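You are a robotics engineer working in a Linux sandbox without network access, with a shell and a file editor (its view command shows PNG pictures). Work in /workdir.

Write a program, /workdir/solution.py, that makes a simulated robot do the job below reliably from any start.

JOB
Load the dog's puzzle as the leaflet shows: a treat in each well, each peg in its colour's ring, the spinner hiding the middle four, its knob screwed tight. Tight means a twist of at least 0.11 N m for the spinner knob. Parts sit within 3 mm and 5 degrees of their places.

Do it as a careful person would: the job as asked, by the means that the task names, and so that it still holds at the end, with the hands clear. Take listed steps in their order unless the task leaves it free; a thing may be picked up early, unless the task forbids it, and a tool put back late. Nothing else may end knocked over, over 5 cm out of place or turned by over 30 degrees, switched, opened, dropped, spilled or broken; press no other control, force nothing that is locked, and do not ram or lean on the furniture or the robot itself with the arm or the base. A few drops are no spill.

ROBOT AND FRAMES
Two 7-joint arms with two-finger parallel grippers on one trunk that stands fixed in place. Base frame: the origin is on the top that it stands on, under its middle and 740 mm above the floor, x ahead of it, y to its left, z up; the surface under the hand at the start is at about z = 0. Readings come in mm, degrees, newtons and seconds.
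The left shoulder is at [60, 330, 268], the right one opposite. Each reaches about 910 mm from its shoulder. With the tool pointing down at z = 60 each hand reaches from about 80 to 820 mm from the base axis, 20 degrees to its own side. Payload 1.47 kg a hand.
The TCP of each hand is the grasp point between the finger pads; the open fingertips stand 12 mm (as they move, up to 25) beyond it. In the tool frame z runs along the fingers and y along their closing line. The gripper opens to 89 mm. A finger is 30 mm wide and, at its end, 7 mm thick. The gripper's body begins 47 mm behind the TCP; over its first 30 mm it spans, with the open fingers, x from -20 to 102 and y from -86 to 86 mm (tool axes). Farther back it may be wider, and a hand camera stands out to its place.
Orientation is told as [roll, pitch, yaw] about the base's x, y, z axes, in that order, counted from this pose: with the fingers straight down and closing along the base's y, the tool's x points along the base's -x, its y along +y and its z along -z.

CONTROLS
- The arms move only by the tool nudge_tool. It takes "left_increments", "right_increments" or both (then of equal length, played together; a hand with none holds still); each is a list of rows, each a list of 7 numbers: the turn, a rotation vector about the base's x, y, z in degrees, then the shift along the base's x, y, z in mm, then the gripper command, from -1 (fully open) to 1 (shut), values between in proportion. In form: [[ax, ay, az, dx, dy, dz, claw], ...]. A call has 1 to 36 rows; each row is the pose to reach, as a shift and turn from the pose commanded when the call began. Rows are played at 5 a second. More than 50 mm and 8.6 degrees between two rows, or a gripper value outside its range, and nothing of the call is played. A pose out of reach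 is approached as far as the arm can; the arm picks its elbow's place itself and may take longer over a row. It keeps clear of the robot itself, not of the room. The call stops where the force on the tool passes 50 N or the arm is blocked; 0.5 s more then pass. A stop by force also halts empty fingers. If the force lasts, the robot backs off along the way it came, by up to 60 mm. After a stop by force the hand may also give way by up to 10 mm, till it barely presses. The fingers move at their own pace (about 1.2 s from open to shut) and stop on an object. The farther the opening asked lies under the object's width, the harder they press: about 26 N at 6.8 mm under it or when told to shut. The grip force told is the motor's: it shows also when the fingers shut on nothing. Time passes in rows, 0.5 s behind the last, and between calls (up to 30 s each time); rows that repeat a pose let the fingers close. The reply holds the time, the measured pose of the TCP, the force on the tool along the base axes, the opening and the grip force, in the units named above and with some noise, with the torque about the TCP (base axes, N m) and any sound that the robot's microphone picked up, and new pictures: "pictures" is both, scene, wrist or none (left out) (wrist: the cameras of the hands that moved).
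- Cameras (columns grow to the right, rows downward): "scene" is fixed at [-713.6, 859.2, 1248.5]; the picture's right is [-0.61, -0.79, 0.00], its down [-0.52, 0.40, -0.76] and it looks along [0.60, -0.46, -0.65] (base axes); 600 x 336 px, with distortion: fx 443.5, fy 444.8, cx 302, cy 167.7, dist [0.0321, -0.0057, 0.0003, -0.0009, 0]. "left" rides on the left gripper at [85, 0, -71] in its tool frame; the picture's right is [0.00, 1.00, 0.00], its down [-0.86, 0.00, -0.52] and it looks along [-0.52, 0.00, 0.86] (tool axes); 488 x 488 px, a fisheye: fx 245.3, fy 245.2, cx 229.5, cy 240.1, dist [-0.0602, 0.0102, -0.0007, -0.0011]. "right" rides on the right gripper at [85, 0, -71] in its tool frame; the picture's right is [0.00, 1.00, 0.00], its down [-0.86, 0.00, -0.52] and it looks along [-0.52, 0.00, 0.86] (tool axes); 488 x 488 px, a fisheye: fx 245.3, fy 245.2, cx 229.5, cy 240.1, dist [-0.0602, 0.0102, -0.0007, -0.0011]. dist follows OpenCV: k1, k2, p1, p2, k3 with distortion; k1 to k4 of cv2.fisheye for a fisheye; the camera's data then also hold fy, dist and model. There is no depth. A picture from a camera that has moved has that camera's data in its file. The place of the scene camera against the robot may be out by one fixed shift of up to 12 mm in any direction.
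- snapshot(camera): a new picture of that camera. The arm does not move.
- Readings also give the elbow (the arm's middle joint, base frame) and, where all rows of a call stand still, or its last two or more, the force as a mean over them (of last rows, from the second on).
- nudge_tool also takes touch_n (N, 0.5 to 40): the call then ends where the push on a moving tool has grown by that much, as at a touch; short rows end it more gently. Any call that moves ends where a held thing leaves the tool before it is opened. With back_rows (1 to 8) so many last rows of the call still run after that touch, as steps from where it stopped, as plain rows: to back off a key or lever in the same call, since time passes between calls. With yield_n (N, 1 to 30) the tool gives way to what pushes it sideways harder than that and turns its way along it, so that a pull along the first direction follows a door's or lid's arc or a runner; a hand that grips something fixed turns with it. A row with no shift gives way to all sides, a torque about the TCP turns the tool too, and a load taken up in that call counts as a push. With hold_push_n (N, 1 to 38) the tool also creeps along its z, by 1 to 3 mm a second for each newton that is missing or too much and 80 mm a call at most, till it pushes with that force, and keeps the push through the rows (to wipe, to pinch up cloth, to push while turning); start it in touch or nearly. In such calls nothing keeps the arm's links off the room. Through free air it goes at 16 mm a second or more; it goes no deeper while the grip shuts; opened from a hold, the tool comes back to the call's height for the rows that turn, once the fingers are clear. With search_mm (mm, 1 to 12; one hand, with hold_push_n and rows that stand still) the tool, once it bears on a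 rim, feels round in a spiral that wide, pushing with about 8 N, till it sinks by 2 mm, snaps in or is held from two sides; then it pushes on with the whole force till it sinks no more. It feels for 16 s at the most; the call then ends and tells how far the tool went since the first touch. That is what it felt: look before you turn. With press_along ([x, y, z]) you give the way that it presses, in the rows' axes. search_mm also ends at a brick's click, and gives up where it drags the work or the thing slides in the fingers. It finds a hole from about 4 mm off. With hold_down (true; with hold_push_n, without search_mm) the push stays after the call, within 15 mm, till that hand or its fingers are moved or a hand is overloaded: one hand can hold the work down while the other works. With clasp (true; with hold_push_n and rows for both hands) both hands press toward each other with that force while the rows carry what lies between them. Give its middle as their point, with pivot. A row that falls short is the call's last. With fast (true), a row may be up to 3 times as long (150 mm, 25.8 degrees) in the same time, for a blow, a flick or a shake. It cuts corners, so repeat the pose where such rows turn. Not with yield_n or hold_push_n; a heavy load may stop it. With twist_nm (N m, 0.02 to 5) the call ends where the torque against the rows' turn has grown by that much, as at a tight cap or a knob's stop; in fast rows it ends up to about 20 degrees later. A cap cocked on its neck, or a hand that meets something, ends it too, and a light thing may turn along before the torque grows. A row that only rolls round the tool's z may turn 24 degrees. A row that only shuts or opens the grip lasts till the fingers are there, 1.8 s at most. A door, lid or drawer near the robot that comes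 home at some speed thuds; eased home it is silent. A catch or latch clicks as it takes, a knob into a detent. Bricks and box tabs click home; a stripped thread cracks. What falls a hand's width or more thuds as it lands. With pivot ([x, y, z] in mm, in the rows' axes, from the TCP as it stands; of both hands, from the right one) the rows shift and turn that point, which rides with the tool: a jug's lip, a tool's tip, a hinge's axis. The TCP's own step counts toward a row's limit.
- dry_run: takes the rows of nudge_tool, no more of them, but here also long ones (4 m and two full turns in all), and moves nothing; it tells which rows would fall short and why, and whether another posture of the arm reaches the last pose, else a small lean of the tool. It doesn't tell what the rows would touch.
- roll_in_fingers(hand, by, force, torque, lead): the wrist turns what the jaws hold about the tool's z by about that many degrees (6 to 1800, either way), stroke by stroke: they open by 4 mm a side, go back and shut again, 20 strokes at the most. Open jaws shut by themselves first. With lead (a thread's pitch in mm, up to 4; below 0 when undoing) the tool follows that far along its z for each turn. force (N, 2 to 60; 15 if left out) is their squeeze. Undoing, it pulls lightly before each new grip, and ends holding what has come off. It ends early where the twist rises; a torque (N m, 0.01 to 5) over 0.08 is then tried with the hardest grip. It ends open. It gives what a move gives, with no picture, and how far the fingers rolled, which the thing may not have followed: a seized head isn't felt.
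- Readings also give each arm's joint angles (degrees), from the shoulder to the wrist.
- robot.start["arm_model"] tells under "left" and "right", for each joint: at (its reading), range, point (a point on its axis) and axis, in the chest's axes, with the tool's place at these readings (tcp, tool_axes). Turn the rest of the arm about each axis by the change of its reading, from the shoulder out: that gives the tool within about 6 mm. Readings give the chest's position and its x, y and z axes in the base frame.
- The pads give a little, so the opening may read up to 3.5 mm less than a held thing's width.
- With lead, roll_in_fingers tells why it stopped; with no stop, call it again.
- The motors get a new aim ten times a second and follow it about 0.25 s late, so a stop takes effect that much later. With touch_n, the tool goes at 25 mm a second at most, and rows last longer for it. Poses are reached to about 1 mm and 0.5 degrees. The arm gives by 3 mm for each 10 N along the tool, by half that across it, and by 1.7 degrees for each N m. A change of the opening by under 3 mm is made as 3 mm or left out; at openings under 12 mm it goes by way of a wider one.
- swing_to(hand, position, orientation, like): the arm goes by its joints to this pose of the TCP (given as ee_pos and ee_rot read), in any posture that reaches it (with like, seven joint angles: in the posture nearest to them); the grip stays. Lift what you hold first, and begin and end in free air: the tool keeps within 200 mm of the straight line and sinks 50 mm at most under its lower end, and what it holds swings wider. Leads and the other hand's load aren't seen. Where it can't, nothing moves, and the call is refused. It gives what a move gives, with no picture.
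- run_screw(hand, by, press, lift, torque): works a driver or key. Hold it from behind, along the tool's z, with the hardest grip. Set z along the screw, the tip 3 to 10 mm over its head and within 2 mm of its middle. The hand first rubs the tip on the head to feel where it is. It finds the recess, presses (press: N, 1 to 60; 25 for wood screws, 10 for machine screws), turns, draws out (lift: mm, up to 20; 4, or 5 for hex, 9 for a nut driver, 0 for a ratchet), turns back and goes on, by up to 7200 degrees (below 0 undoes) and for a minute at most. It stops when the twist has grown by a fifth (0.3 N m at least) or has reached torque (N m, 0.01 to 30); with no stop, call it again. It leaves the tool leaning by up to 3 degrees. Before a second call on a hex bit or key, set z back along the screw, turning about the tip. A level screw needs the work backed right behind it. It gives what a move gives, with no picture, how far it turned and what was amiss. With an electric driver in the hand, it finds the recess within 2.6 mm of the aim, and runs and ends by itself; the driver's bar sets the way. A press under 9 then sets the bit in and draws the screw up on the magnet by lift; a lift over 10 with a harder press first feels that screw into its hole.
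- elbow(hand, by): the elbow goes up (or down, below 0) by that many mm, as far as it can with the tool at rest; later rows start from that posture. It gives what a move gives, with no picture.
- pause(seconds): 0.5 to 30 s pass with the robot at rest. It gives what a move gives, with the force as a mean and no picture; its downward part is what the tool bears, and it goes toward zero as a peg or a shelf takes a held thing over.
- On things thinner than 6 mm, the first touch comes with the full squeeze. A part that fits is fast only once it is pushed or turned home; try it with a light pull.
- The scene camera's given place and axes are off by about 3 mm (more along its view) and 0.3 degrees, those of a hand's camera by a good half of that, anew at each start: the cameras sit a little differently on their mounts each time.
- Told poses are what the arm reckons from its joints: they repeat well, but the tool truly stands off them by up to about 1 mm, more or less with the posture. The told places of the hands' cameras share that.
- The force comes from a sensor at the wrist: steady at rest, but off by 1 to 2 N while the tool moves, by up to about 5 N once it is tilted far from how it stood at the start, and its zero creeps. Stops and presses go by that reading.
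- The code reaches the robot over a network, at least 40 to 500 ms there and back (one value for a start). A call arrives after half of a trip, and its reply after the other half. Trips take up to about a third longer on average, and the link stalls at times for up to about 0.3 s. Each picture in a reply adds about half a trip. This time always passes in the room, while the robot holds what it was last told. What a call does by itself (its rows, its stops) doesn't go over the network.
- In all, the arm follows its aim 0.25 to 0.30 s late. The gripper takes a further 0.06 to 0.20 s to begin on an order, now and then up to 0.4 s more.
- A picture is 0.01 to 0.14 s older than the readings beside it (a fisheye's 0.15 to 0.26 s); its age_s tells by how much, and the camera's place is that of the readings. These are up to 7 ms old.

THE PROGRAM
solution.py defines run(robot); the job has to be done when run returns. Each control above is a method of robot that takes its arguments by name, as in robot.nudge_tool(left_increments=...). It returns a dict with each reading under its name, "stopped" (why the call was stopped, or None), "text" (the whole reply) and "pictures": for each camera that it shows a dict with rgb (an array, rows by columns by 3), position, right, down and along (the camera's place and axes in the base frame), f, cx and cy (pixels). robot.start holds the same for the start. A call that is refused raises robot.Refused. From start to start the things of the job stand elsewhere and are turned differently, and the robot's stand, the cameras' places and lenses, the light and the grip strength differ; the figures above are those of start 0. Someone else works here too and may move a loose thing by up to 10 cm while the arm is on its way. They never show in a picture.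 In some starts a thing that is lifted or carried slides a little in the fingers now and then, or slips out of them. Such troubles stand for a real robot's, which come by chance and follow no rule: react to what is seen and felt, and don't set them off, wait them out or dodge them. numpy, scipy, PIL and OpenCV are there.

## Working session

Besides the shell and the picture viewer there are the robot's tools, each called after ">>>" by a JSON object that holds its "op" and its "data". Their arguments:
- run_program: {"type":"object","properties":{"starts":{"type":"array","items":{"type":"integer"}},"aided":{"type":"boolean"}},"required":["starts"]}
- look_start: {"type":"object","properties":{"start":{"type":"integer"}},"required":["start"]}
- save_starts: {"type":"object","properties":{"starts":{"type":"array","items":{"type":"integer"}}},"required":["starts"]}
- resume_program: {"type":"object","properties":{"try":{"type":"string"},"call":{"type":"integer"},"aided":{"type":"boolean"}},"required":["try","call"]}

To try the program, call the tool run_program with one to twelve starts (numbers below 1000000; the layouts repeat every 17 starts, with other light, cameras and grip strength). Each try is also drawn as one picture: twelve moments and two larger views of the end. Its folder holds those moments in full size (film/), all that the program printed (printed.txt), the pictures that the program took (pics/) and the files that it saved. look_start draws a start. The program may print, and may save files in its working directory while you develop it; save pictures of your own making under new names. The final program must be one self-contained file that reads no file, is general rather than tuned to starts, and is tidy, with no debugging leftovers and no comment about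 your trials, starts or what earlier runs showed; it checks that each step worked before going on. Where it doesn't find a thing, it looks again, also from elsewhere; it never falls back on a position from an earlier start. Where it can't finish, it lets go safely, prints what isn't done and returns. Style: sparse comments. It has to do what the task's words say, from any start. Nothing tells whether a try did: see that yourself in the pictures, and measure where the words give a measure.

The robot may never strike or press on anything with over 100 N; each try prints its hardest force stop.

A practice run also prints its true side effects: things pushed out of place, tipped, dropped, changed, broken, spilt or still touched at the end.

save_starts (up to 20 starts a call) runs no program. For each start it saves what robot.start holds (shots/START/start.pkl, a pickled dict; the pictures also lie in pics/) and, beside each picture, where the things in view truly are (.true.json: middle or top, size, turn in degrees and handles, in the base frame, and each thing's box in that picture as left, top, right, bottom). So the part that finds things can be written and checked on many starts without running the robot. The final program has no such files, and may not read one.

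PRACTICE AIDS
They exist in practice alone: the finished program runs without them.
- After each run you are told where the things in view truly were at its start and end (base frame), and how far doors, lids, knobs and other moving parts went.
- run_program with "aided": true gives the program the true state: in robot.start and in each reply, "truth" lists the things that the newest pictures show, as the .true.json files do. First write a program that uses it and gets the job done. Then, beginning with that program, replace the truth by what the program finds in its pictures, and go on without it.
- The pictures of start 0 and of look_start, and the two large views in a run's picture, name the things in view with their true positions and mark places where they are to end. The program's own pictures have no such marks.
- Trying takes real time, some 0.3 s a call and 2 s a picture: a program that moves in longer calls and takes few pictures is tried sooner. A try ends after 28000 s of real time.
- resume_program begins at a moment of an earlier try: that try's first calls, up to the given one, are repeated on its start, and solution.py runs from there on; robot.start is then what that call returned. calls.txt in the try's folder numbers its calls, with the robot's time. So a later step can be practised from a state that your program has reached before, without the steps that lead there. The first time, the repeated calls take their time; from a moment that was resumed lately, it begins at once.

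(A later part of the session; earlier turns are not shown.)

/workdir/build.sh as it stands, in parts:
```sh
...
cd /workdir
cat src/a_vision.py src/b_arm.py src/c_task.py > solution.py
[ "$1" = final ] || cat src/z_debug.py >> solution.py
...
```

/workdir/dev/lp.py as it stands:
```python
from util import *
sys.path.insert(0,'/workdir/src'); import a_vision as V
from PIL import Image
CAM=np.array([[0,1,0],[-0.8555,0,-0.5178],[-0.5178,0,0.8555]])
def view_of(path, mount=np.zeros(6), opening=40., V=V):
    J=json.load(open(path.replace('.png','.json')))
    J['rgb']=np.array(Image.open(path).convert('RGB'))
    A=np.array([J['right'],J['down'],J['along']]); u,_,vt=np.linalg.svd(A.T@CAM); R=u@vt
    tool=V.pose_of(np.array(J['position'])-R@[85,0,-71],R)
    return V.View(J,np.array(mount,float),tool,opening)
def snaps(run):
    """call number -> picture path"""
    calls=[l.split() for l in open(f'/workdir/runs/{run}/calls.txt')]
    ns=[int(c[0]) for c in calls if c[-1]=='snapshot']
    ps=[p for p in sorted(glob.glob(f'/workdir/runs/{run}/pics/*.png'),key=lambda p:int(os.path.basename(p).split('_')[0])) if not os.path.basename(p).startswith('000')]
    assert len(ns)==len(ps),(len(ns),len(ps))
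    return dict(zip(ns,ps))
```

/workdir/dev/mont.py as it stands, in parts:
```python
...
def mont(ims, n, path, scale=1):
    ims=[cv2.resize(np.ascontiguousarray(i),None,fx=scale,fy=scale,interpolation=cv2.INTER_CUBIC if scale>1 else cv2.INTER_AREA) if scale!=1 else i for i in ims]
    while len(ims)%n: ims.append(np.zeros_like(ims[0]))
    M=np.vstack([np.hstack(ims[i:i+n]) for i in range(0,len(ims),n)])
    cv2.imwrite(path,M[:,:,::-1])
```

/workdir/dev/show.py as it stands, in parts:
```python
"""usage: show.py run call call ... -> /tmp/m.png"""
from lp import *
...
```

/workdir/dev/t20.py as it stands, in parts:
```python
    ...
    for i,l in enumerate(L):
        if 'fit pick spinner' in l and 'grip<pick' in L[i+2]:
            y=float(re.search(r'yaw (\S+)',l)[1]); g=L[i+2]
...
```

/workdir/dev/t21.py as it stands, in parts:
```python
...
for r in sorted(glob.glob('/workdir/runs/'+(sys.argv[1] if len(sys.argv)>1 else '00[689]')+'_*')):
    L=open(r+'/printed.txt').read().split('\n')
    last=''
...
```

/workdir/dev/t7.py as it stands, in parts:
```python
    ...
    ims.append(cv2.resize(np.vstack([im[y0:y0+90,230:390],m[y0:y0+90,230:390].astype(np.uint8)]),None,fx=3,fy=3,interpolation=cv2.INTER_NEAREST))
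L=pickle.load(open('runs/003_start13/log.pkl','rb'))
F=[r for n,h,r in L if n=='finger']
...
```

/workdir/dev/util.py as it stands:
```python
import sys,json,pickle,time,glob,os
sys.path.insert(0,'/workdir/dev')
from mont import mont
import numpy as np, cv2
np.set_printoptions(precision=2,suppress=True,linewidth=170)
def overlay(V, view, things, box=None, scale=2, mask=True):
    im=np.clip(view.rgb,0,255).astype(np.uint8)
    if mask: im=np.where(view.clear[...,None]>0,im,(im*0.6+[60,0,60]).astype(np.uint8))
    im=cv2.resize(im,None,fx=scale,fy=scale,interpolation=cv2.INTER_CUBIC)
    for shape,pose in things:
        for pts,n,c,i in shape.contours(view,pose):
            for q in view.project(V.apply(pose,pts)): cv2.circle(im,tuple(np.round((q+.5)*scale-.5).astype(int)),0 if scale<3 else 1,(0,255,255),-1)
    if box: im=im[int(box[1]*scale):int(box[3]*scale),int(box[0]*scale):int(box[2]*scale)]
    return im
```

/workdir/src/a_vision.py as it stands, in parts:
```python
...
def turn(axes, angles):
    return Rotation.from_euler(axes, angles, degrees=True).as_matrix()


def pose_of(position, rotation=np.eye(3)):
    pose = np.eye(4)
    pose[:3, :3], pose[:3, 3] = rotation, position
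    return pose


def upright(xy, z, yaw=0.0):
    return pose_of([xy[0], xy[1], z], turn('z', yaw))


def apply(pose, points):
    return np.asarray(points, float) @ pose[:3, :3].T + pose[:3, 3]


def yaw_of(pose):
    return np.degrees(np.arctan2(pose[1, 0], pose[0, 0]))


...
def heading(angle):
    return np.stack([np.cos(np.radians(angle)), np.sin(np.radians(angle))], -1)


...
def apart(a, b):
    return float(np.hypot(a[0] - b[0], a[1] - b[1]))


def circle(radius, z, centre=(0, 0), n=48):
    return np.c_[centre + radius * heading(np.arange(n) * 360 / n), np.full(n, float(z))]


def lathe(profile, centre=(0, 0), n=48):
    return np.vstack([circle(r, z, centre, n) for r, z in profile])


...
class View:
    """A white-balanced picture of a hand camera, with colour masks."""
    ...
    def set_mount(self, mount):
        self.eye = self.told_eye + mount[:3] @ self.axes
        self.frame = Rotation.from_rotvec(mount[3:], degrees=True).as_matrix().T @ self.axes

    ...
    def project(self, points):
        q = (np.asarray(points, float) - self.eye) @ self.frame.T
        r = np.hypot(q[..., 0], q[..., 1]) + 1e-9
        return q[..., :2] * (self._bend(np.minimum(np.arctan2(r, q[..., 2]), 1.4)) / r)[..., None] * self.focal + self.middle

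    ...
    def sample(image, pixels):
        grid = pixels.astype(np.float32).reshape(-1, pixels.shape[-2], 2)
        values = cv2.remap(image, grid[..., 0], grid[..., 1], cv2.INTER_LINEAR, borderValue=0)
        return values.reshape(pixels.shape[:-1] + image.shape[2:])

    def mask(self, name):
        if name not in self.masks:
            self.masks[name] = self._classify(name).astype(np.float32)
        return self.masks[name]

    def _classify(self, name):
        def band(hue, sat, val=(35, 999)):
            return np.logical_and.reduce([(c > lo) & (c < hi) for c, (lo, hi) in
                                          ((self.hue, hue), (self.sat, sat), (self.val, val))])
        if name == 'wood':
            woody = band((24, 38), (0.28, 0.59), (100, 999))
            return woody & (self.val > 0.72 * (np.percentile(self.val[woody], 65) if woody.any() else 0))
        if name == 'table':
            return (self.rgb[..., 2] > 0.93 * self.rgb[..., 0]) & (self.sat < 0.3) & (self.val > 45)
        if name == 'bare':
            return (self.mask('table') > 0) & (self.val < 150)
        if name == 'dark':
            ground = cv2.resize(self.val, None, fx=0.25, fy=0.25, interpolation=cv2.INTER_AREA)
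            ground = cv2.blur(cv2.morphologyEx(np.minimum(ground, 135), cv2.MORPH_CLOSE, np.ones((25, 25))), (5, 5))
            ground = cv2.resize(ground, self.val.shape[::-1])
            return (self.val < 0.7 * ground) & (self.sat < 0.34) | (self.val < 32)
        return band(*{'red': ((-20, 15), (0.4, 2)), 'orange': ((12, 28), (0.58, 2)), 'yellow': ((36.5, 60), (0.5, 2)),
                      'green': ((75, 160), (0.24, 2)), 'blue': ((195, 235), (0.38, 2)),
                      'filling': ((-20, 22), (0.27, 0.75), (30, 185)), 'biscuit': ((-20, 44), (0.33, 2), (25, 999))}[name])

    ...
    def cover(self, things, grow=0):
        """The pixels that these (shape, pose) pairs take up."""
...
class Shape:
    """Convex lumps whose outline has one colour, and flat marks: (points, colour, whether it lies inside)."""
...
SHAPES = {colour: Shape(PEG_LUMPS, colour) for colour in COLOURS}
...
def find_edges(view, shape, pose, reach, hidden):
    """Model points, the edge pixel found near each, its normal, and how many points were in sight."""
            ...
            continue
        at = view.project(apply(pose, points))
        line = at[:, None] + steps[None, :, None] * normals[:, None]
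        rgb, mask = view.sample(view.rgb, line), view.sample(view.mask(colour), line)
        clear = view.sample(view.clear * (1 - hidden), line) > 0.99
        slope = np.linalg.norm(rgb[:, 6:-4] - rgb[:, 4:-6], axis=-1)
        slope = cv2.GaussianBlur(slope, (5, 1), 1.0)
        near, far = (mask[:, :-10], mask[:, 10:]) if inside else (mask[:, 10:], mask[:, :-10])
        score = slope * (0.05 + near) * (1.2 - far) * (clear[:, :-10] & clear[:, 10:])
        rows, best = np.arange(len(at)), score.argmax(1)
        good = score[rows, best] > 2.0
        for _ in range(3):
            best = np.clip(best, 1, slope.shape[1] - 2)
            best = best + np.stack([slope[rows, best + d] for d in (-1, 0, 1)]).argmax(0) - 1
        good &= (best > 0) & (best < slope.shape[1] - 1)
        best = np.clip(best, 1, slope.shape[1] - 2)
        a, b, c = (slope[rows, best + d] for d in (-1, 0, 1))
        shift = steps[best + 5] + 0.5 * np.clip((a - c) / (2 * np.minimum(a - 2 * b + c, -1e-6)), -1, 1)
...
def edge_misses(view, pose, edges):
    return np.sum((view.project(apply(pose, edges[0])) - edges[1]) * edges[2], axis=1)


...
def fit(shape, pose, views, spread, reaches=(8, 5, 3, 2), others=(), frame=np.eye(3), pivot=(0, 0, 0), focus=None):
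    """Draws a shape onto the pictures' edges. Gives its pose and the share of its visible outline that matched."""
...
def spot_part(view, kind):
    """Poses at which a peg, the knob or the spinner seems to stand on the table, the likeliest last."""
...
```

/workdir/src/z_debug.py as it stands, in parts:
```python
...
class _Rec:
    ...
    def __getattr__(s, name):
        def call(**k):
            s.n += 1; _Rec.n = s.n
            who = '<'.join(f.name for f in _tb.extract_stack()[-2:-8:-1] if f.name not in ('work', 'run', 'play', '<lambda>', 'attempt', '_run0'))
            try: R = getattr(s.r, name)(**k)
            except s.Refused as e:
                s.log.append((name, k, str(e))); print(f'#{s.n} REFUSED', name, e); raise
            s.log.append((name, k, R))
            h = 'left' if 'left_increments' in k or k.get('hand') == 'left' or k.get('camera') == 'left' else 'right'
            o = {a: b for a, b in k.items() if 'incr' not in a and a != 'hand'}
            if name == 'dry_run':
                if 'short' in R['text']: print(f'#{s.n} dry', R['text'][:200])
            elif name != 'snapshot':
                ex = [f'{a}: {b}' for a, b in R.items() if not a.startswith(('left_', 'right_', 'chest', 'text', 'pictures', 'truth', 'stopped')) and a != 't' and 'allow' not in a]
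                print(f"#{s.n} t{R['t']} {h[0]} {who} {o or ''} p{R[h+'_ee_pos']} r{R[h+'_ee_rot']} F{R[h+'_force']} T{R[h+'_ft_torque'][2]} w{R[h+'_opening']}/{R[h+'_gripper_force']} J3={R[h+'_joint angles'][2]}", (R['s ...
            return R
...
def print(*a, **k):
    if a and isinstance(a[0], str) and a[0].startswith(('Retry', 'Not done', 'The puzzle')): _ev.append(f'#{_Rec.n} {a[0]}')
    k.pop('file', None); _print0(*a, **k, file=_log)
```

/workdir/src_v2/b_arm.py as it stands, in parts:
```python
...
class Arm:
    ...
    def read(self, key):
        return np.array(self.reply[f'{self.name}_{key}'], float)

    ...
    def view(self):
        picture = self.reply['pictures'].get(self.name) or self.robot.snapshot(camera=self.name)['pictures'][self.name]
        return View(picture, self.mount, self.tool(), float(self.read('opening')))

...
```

View /tmp/a.png

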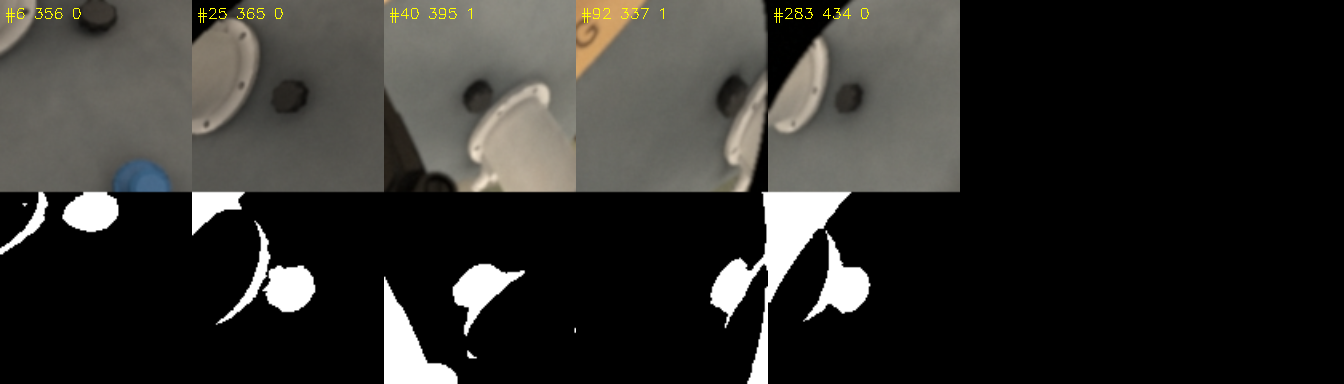

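View /tmp/b.png

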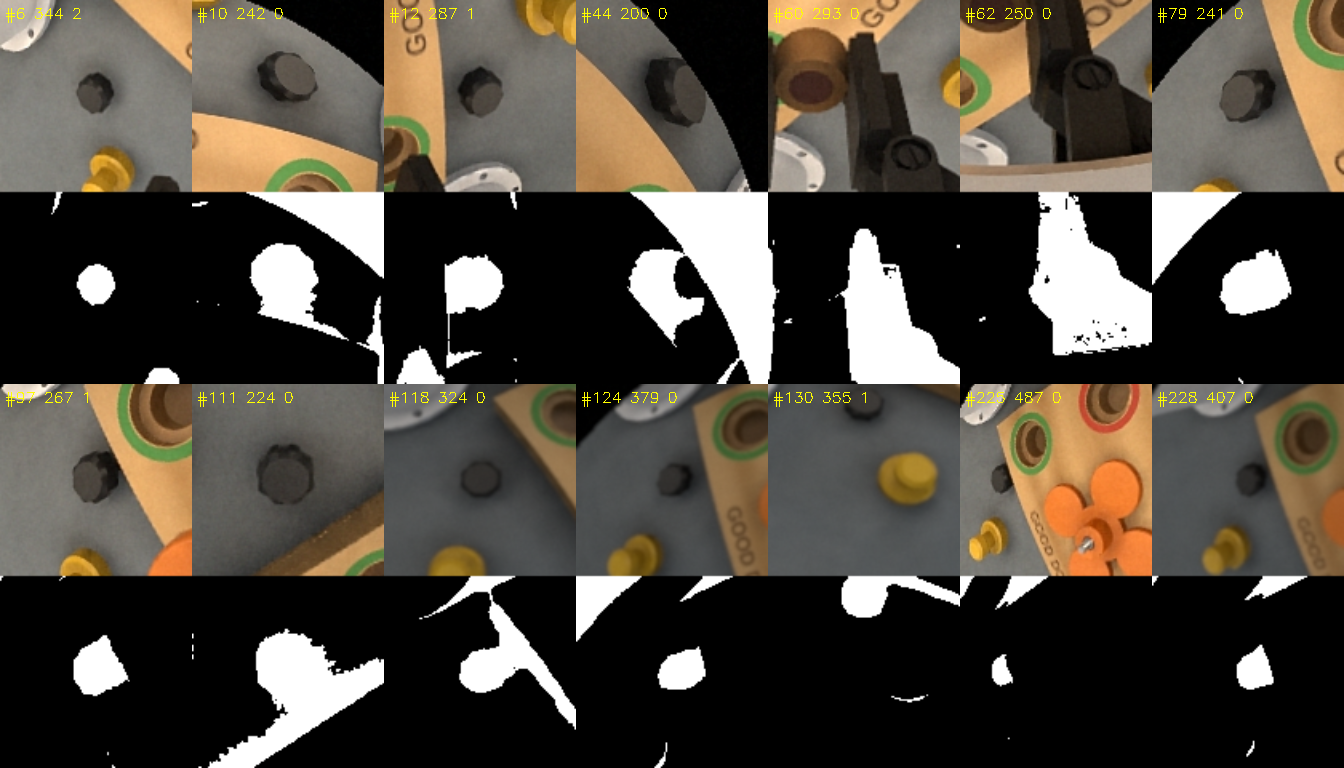

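```bash
cd /workdir/dev; cat > ds.py <<'E'
"""Views from run logs."""
from lp import *
import pickle,re
def text(run):
    p=f'/workdir/runs/{run}/log.txt'
    return open(p if os.path.exists(p) else p.replace('log.txt','printed.txt')).read().split('\n')
def views(run, lo=0, hi=1e9, V=V, only=None):
    log=pickle.load(open(f'/workdir/runs/{run}/log.pkl','rb')); S=snaps(run)
    for n,p in S.items():
        if not lo<=n<=hi or only and n not in only: continue
        R=log[n][2]; cam=log[n][1]['camera']; J=dict(R['pictures'][cam]); J['rgb']=np.array(Image.open(p).convert('RGB'))
        tool=V.pose_of(np.array(R[cam+'_ee_pos']),V.turn('xyz',R[cam+'_ee_rot'])@V.TOOL_DOWN)
        v=V.View(J,np.zeros(6),tool,float(R[cam+'_opening'])); v.raw=J['rgb']; v.n=n; v.cam=cam; v.force=R[cam+'_gripper_force']
        yield v
def first_pick(run,kind):
    n=0; moved=False
    for l in text(run):
        if l.startswith('#'): n=int(l.split()[0][1:])
        m=re.search(r'fit pick '+kind+r' \[(.*?)\].* m(\S+)',l)
        if m:
            return (np.array(m[1].split(),float),n+1) if float(m[2])>.45 else None
def allruns(): return sorted(os.path.basename(r) for r in glob.glob('/workdir/runs/0*') if int(os.path.basename(r)[:3])>=8 and os.path.exists(r+'/log.pkl'))
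E
cat > t23.py <<'E'
from ds import *
import time
kind=sys.argv[1]; step=int(sys.argv[2]) if len(sys.argv)>2 else 1
EX={('010_start17','knob'):(np.array([113,-229,0.]),200),('010_start19','knob'):(np.array([199,-305,0.]),160)}
miss=[];fp=[];tot=hit=0;nv=0;T=0
def crop(v,P,t):
    x,y=np.clip(v.project(P[None]+[0,0,10])[0].astype(int),45,443)
    im=cv2.resize(v.raw[y-45:y+45,x-45:x+45],None,fx=1.4,fy=1.4); cv2.putText(im,t,(2,11),0,.36,(255,255,0),1); return im
for run in allruns()[::step]:
    fpk=EX.get((run,kind)) or first_pick(run,kind)
    if fpk is None: continue
    P,n=fpk; eyes=[]
    for v in views(run,0,n-1):
        if any(np.linalg.norm(v.eye-e)<45 for e in eyes) or v.force>5: continue
        eyes.append(v.eye); nv+=1
        t=time.time(); f=V.spot_part(v,kind); T+=time.time()-t
        c=v.cover([(V.SHAPES[kind],V.upright(P,0))])
        vis=c.sum()>50 and (c*v.clear).sum()>.97*c.sum() and V.apart(v.eye,P)<1.5*v.eye[2]
        ok=any(V.apart(p[:2,3],P)<14 for p in f)
        tag=f'{run[9:]}#{v.n} {np.linalg.norm(v.eye-P):.0f}'
        if vis: tot+=1; hit+=ok
        if vis and not ok: miss.append(crop(v,P,tag))
        fp+=[crop(v,p[:3,3],tag) for p in f if V.apart(p[:2,3],P)>=14]
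print(kind,'views',nv,'hit',hit,'/',tot,'fp',len(fp),'ms',1000*T/nv)
z=np.zeros((126,126,3),np.uint8)
mont(miss[:48]+[z]*(-len(miss[:48])%12+12)+fp[:24],12,'/tmp/m.png',1)
E
time python3 t23.py knob
```

```text
Traceback (most recent call last):
  File "/workdir/dev/t23.py", line 13, in <module>
    for v in views(run,0,n-1):
             ~~~~~^^^^^^^^^^^
  File "/workdir/dev/ds.py", line 12, in views
    tool=V.pose_of(np.array(R[cam+'_ee_pos']),V.turn('xyz',R[cam+'_ee_rot'])@V.TOOL_DOWN)
                            ~^^^^^^^^^^^^^^^
KeyError: 'left_ee_pos'

real	0m0.370s
user	0m0.519s
sys	0m0.044s
```

View /tmp/m.png

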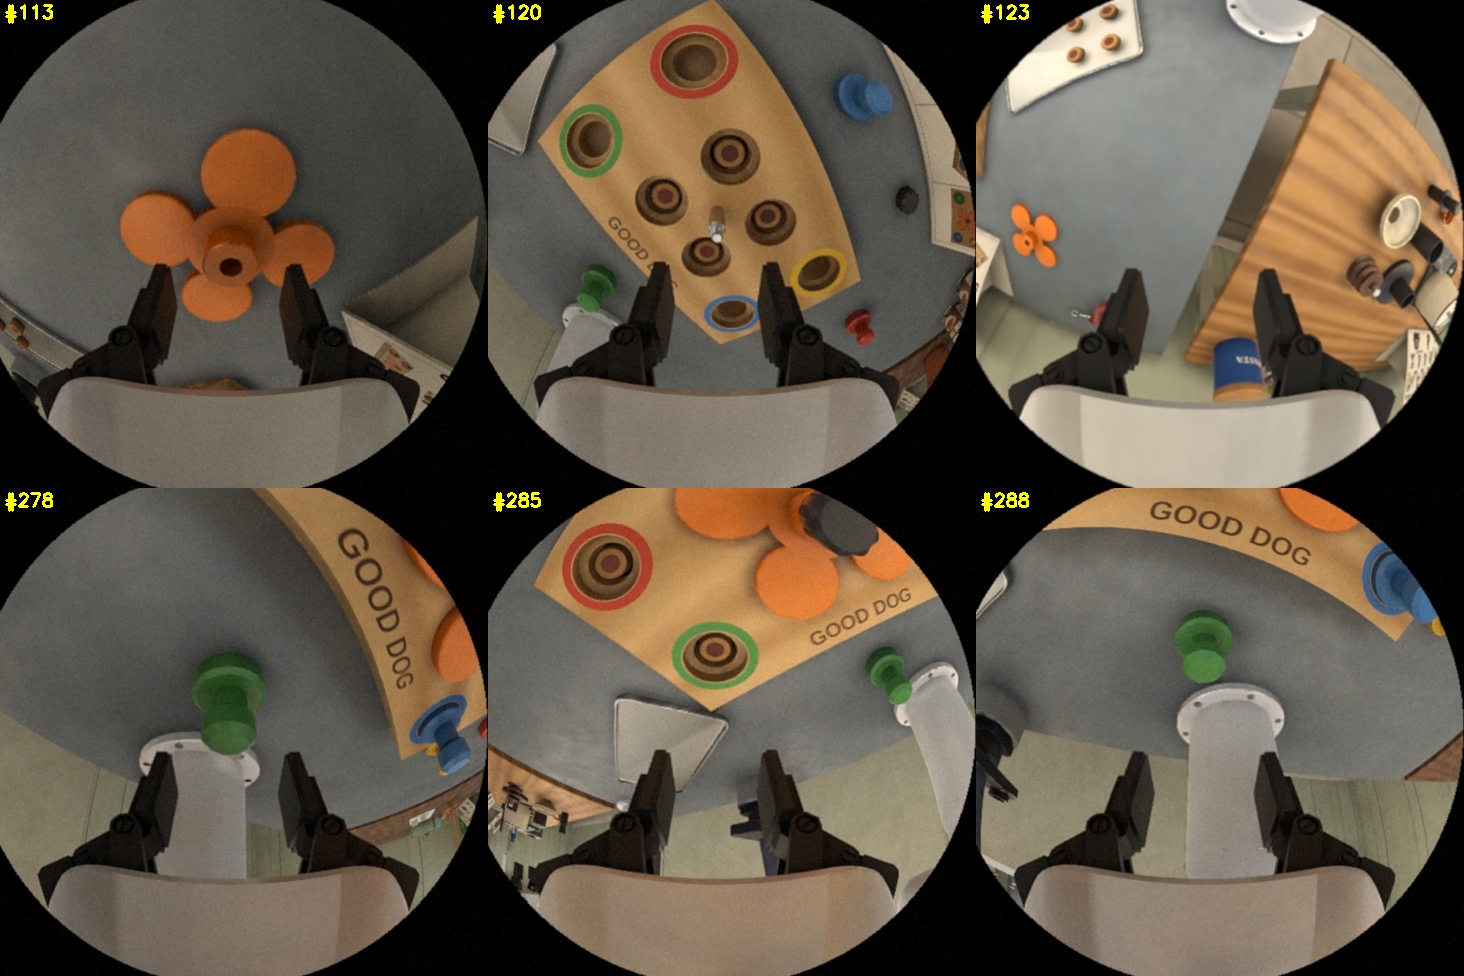

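```bash
cd /workdir/dev; python3 - <<'E'
s=open('ds.py').read()
s=s.replace("        tool=V.pose_of(","        R=next(e[2] for e in log[n::-1] if isinstance(e[2],dict) and cam+'_ee_pos' in e[2])\n        tool=V.pose_of(")
open('ds.py','w').write(s)
E
time python3 t23.py knob && cp /tmp/m.png /tmp/m2.png
```

```text
knob views 527 hit 53 / 75 fp 1 ms 56.26006777870135
real	0m46.402s
user	0m46.371s
sys	0m0.691s
```

View /tmp/m2.png

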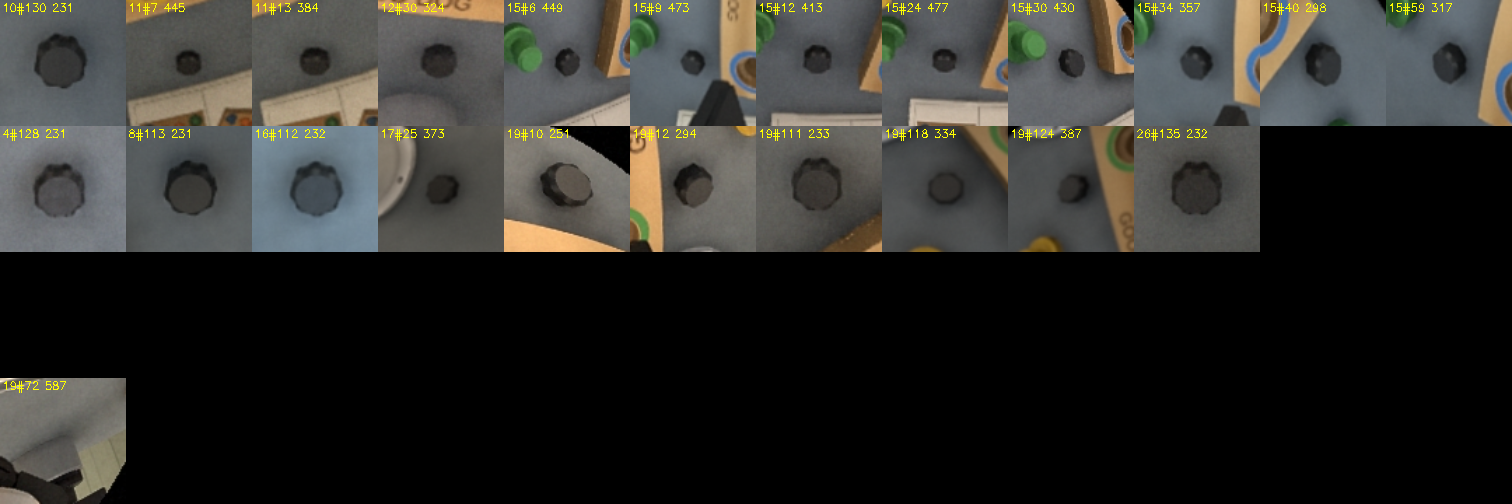

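```bash
cd /workdir; python3 - <<'E'
p='src/a_vision.py'; s=open(p).read()
def rep(a,b):
    global s
    assert s.count(a)==1,(a,s.count(a)); s=s.replace(a,b)
old=s[s.index("        if name == 'dark':"):s.index("        return band(*{")]
rep(old,"""        if name == 'dark':
            return ((self.sat < 0.36) | (self.val < 45)) & (self.val < 135)
""")
rep("""        score = slope * (0.05 + near) * (1.2 - far) * (clear[:, :-10] & clear[:, 10:])
""","""        if colour == 'dark':
            # The knob is as grey as the table, but its rim is darker than whatever lies beyond.
            shade = view.sample(view.val, line)
            far = 1.2 - np.clip(8 * (1 - shade[:, 3:-7] / (shade[:, 8:-2] + 1)), 0, 1.2)
        score = slope * (0.05 + near) * (1.2 - far) * (clear[:, :-10] & clear[:, 10:])
""")
s+='''

def spot_knob(view, floor=0.0):
    """Poses at which something of the knob's outline is darker than its surroundings, the likeliest last."""
    cell, shape, found = 2.0, SHAPES['knob'], []
    x, y = np.meshgrid(np.arange(20, 700, cell), np.arange(-450, 450, cell) + view.eye[1])
    shade = np.where(view.clear > 0, np.log(view.val + 8), np.nan).astype(np.float32)
    foot, top = (view.project(np.stack([x, y, np.full(x.shape, floor + z)], -1)) for z in (2, 16))
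    levels, score = [view.sample(shade, pixels) for pixels in (foot, top)], 0
    for way in heading(np.arange(0, 360, 22.5)):
        steps = [np.roll(level, -np.round(way * 19.5 / cell).astype(int), (1, 0)) -
                 np.roll(level, -np.round(way * 13.5 / cell).astype(int), (1, 0)) for level in levels]
        step = np.where((x - view.eye[0]) * way[0] + (y - view.eye[1]) * way[1] > 0, steps[1], steps[0])
        score = score + np.nan_to_num(np.clip(step / 0.15, -1, 1)) / 16
    score = cv2.blur(score, (3, 3)) * cv2.erode(view.sample(view.mask('dark') * view.clear, top), np.ones((7, 7)))
    for _ in range(4):
        best = np.unravel_index(score.argmax(), score.shape)
        if score[best] < 0.6:
            break
        xy = np.array([x[best], y[best]])
        pose, match = max((fit(shape, upright(xy, floor, yaw), [view], (6, 6, 0, 0, 0, 15), (4, 3, 2)) for yaw in (0, 15, 30)),
                          key=lambda result: result[1])
        around = (view.cover([(shape, pose)], 7) - view.cover([(shape, pose)], 3)) * view.clear
        open_ground = np.sum(around * view.mask('wood' if floor else 'table')) > 0.35 * around.sum()
        if match > 0.55 and open_ground and view.cover([(shape, pose)]).sum() > 100:
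            found.append((match * score[best], pose))
        if DEBUG: print(view.n, xy, score[best], match, open_ground)
        score[np.hypot(x - xy[0], y - xy[1]) < 25] = 0
    return [pose for _, pose in sorted(found, key=lambda entry: entry[0])]
DEBUG=0
'''
open(p,'w').write(s)
E
cd dev; sed -i 's/f=V.spot_part(v,kind)/f=V.spot_knob(v) if kind=="knob" else V.spot_part(v,kind)/' t23.py; time python3 t23.py knob && cp /tmp/m.png /tmp/m2.png
```

```text
knob views 527 hit 73 / 75 fp 7 ms 53.694706035519914
real	0m42.823s
user	0m43.041s
sys	0m0.960s
```

View /tmp/m2.png

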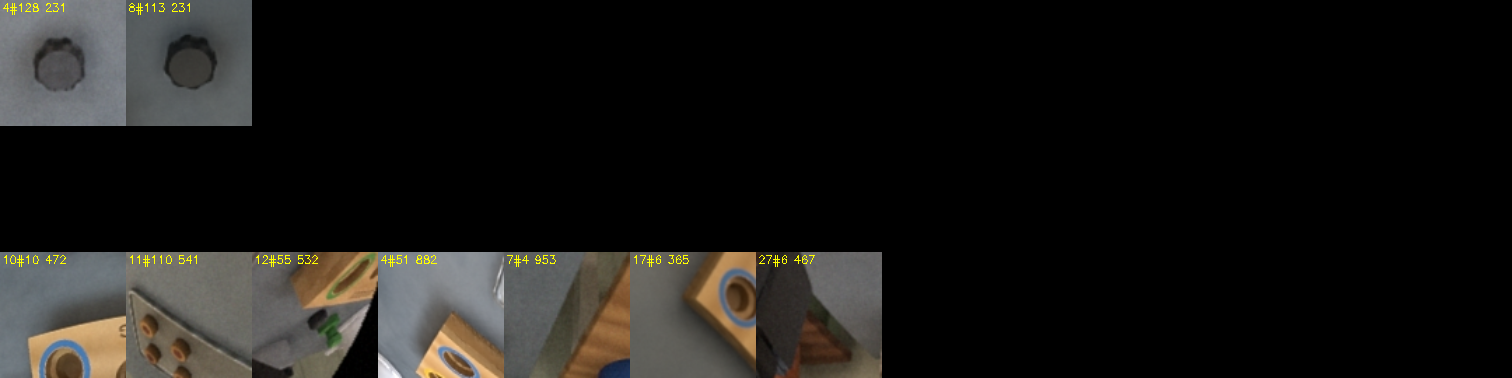

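```bash
cd /workdir/dev; cat > t24.py <<'E'
from ds import *
import io,contextlib
EX={'010_start17':(np.array([113,-229,0.]),200),'010_start19':(np.array([199,-305,0.]),160)}
V.DEBUG=1; T=[];F=[]
for run in allruns():
    fpk=EX.get(run) or first_pick(run,'knob')
    if fpk is None: continue
    P,n=fpk; eyes=[]
    for v in views(run,0,n):
        if (any(np.linalg.norm(v.eye-e)<45 for e in eyes) and v.n<n-5) or v.force>5: continue
        eyes.append(v.eye)
        b=io.StringIO()
        with contextlib.redirect_stdout(b): V.spot_knob(v)
        for l in b.getvalue().splitlines():
            a=l.replace('[',' ').replace(']',' ').split(); xy=np.array(a[1:3],float)
            pr=V.upright(xy,0); c=v.cover([(V.SHAPES['knob'],pr)]); ar=(v.cover([(V.SHAPES['knob'],pr)],5)-v.cover([(V.SHAPES['knob'],pr)],2))*v.clear>0
            con=np.percentile(v.val[c>0],20)/np.percentile(v.val[ar],25) if ar.any() else 9
            (T if V.apart(xy,P)<14 else F).append((run[9:],v.n,round(float(a[3]),2),round(float(a[4]),2),a[5][0],round(float(con),2),int(c.sum())))
print('true',len(T)); 
for k in (2,3): print(sorted(T,key=lambda t:t[k])[:9])
print(sorted(T,key=lambda t:-t[5])[:9])
print('false',len(F)); print(sorted([f for f in F if f[3]>.45 and f[4]=='T'],key=lambda t:-t[2]))
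E
python3 t24.py
```

```text
true 128
[('12', 24, 0.62, 0.95, 'T', 0.46, 678), ('19', 130, 0.63, 0.91, 'T', 0.49, 438), ('21', 4, 0.63, 0.97, 'T', 0.3, 258), ('27', 9, 0.64, 0.95, 'T', 0.33, 277), ('12', 26, 0.66, 0.86, 'T', 0.45, 908), ('5', 3, 0.7, 0.97, 'T', 0.33, 302), ('1', 10, 0.72, 0.89, 'T', 0.28, 505), ('10', 16, 0.73, 0.95, 'T', 0.28, 418), ('22', 4, 0.73, 0.91, 'T', 0.37, 308)]
[('4', 131, 0.98, 0.47, 'T', 0.4, 2574), ('8', 116, 0.94, 0.47, 'T', 0.46, 2601), ('16', 115, 0.97, 0.5, 'T', 0.4, 2648), ('8', 113, 0.95, 0.51, 'T', 0.42, 1088), ('4', 128, 0.96, 0.53, 'T', 0.55, 1073), ('26', 138, 1.0, 0.55, 'T', 0.42, 2625), ('7', 117, 0.97, 0.58, 'T', 0.45, 2635), ('10', 130, 0.98, 0.59, 'T', 0.48, 1077), ('16', 112, 1.0, 0.6, 'T', 0.51, 1079)]
[('19', 118, 0.96, 0.64, 'T', 0.65, 473), ('14', 6, 0.99, 0.77, 'T', 0.57, 472), ('15', 171, 0.98, 0.71, 'T', 0.57, 1082), ('19', 111, 0.97, 0.68, 'T', 0.57, 1067), ('12', 133, 0.97, 0.76, 'T', 0.55, 1079), ('4', 128, 0.96, 0.53, 'T', 0.55, 1073), ('19', 159, 0.98, 0.65, 'T', 0.55, 1082), ('1', 116, 0.99, 0.69, 'T', 0.54, 1073), ('14', 19, 1.0, 0.71, 'T', 0.54, 472)]
false 180
[('3', 10, 0.85, 0.48, 'T', 0.69, 556), ('0', 18, 0.74, 0.48, 'T', 0.55, 378), ('12', 109, 0.71, 0.49, 'T', 0.85, 896), ('12', 136, 0.71, 0.47, 'T', 0.88, 2268), ('17', 19, 0.71, 0.46, 'T', 0.71, 370), ('10', 10, 0.7, 0.58, 'T', 0.69, 392), ('12', 22, 0.68, 0.49, 'T', 0.76, 439), ('7', 60, 0.68, 0.49, 'T', 0.86, 198), ('25', 84, 0.68, 0.48, 'T', 0.67, 312), ('11', 110, 0.67, 0.56, 'T', 0.65, 317), ('10', 10, 0.66, 0.46, 'T', 0.8, 473), ('10', 13, 0.66, 0.49, 'T', 0.72, 332), ('12', 22, 0.66, 0.5, 'T', 0.84, 480), ('27', 6, 0.66, 0.56, 'T', 0.66, 170), ('12', 55, 0.65, 0.57, 'T', 0.29, 194), ('7', 20, 0.65, 0.47, 'T', 0.81, 241), ('17', 31, 0.65, 0.51,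 'T', 0.7, 226), ('18', 66, 0.65, 0.5, 'T', 0.69, 765), ('14', 19, 0.63, 0.51, 'T', 0.67, 373), ('0', 31, 0.62, 0.48, 'T', 0.78, 403), ('17', 6, 0.62, 0.57, 'T', 0.7, 414), ('24', 32, 0.62, 0.51, 'T', 0.82, 278), ('11', 4, 0.61, 0.46, 'T', 0.86, 272), ('4', 51, 0.61, 0.58, 'T', 0.8, 270), ('7', 4, 0.61, 0.65, 'T', 0.87, 266), ('8', 90, 0.61, 0.52, 'T', 0.64, 307), ('15', 15, 0.6, 0.52, 'T', 0.79, 348)]
```

```bash
cd /workdir/dev; cat > t25.py <<'E'
from ds import *
ims=[]
for run,n in [('009_start4',131),('009_start8',116),('010_start16',115),('010_start26',138),('009_start4',128),('009_start8',113),('009_start7',117),('009_start15',174)]:
    v=next(views(run,only=[n])); P,_=first_pick(run,'knob'); sh=V.SHAPES['knob']
    pose,m=max((V.fit(sh,V.upright(P,0,y),[v],(6,6,0,0,0,15),(4,3,2)) for y in (0,15,30)),key=lambda r:r[1])
    e=V.find_edges(v,sh,pose,2,0*v.clear)
    x,y=v.project(P[None]+[0,0,10])[0].astype(int); h=int(6500/np.linalg.norm(v.eye-P)); k=180/h
    im=cv2.resize(np.clip(v.raw[y-h:y+h,x-h:x+h]*1.8,0,255).astype(np.uint8),(360,360),interpolation=cv2.INTER_CUBIC)
    f=lambda q:tuple(((q-[x-h,y-h]+.5)*k).astype(int))
    for q in v.project(V.apply(pose,e[0])): cv2.circle(im,f(q),1,(0,255,0),-1)
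    for q in e[1]: cv2.circle(im,f(q),1,(255,0,0),-1)
    cv2.putText(im,f'{run[9:]}#{n} {m:.2f} {V.yaw_of(pose):.0f}',(2,14),0,.5,(255,255,0),1); ims.append(im)
mont(ims,4,'/tmp/m2.png',1)
E
python3 t25.py
```

```text
(no output)
```

View /tmp/m2.png

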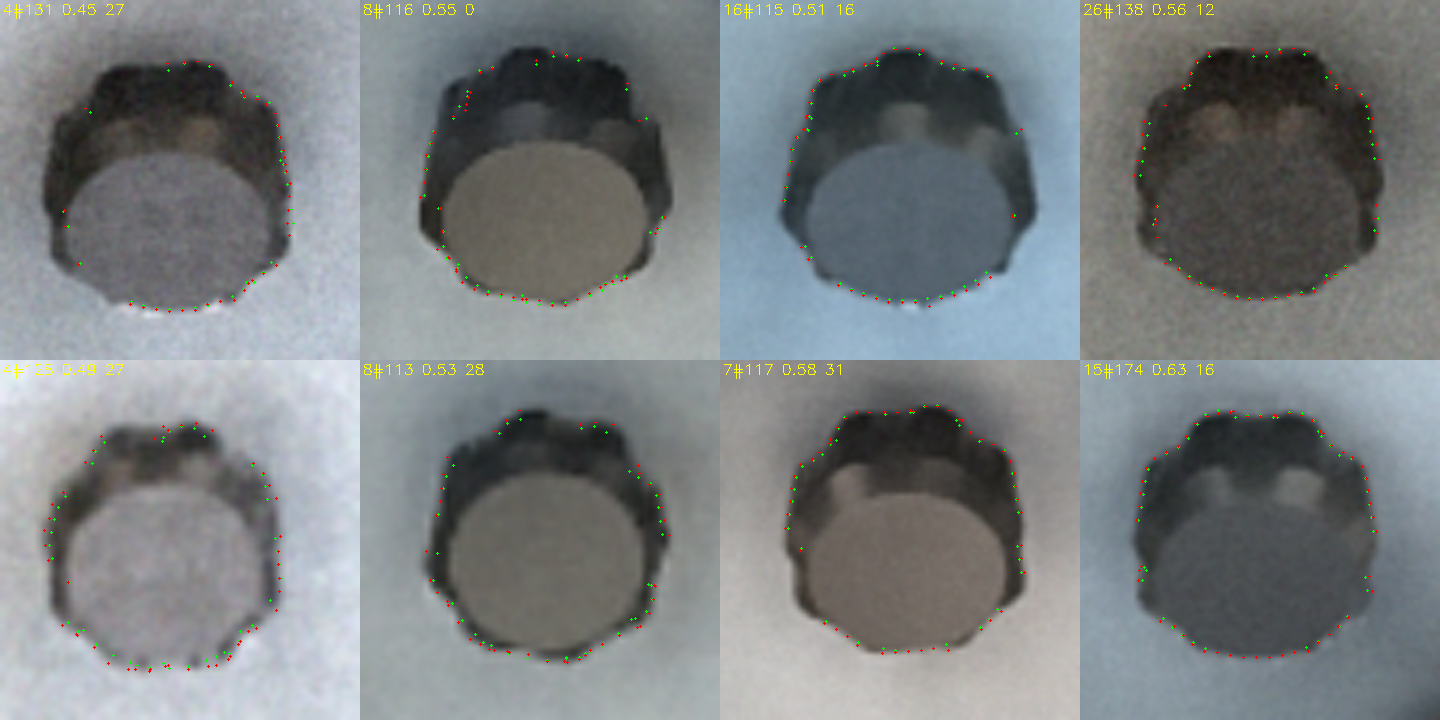

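```bash
cd /workdir/dev; cat >> ds.py <<'E'
def mounts(run):
    out={}; arm=None
    for l in text(run):
        if l.startswith('#') and len(l.split())>2: arm={'l':'left','r':'right'}.get(l.split()[2],arm)
        m=re.search(r'calibrate \(array\(\[(.*?)\]',l)
        if m: out[arm]=np.array(m[1].split(','),float)
    return out
E
cat > t26.py <<'E'
from ds import *
from scipy.optimize import minimize
D=[]
for run in allruns():
    f=first_pick(run,'knob')
    if f is None: continue
    v=next(views(run,f[1]-1,f[1])); v.set_mount(mounts(run).get(v.cam,np.zeros(6))); D.append((v,f[0]))
def shape(p):
    R,H,o,r,z0,z1,z2=p
    return V.Shape([V.lathe([(R,0),(R,H)])]+[V.lathe([(r,z0),(r,z1),(r/2,z2)],o*V.heading(45*k),16) for k in range(8)],'dark')
p=np.array([14.1,19,13,3.4,1,14,16.])
poses=[max((V.fit(shape(p),V.upright(P,0,y),[v],(6,6,0,0,0,15),(6,4,3)) for y in (0,15,30)),key=lambda r:r[1])[0] for v,P in D]
def cost(p):
    sh=shape(p); tot=[]
    for (v,P),pose in zip(D,poses):
        q,m=V.fit(sh,pose,[v],(6,6,0,0,0,15),(4,3))
        e=V.find_edges(v,sh,q,3,0*v.clear); r=V.edge_misses(v,q,e)
        tot.append((np.sum(np.exp(-(r/.9)**2/2))/e[3]))
    return -np.mean(tot)
best=cost(p); print(best)
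for step in (.8,.4,.4,.2):
    for i in range(7):
        for s in (1,-1):
            ok=False
            while True:
                q=p.copy(); q[i]+=s*step*(2 if i in(4,5,6) else 1); c=cost(q)
                if c<best-1e-3: best,p,ok=c,q,True
                else: break
            if ok: break
    print(step,p,best,flush=True)
print([round(V.fit(shape(p),pose,[v],(6,6,0,0,0,15),(4,3,2))[1],2) for (v,P),pose in zip(D,poses)])
E
time python3 t26.py
```

```text
-0.6513231789060312
0.8 [14.1 18.2 13.   4.2  2.6 15.6 16. ] -0.7482912610764473
0.4 [14.1 18.2 12.6  4.2  1.8 16.4 16. ] -0.8064943313923979
0.4 [14.1 18.2 12.6  4.2  1.8 16.4 16. ] -0.8064943313923979
0.2 [14.3 18.  12.4  4.2  1.8 16.4 16. ] -0.8274985082262257
[0.92, 0.83, 0.86, 0.93, 0.97, 0.88, 0.91, 0.93, 0.93, 0.85, 0.89, 0.94, 0.88, 0.93, 0.84, 0.88, 0.91, 0.87, 0.94, 0.95, 0.87, 0.9, 0.91, 0.81, 0.87]
real	0m32.286s
user	0m32.326s
sys	0m0.156s
```

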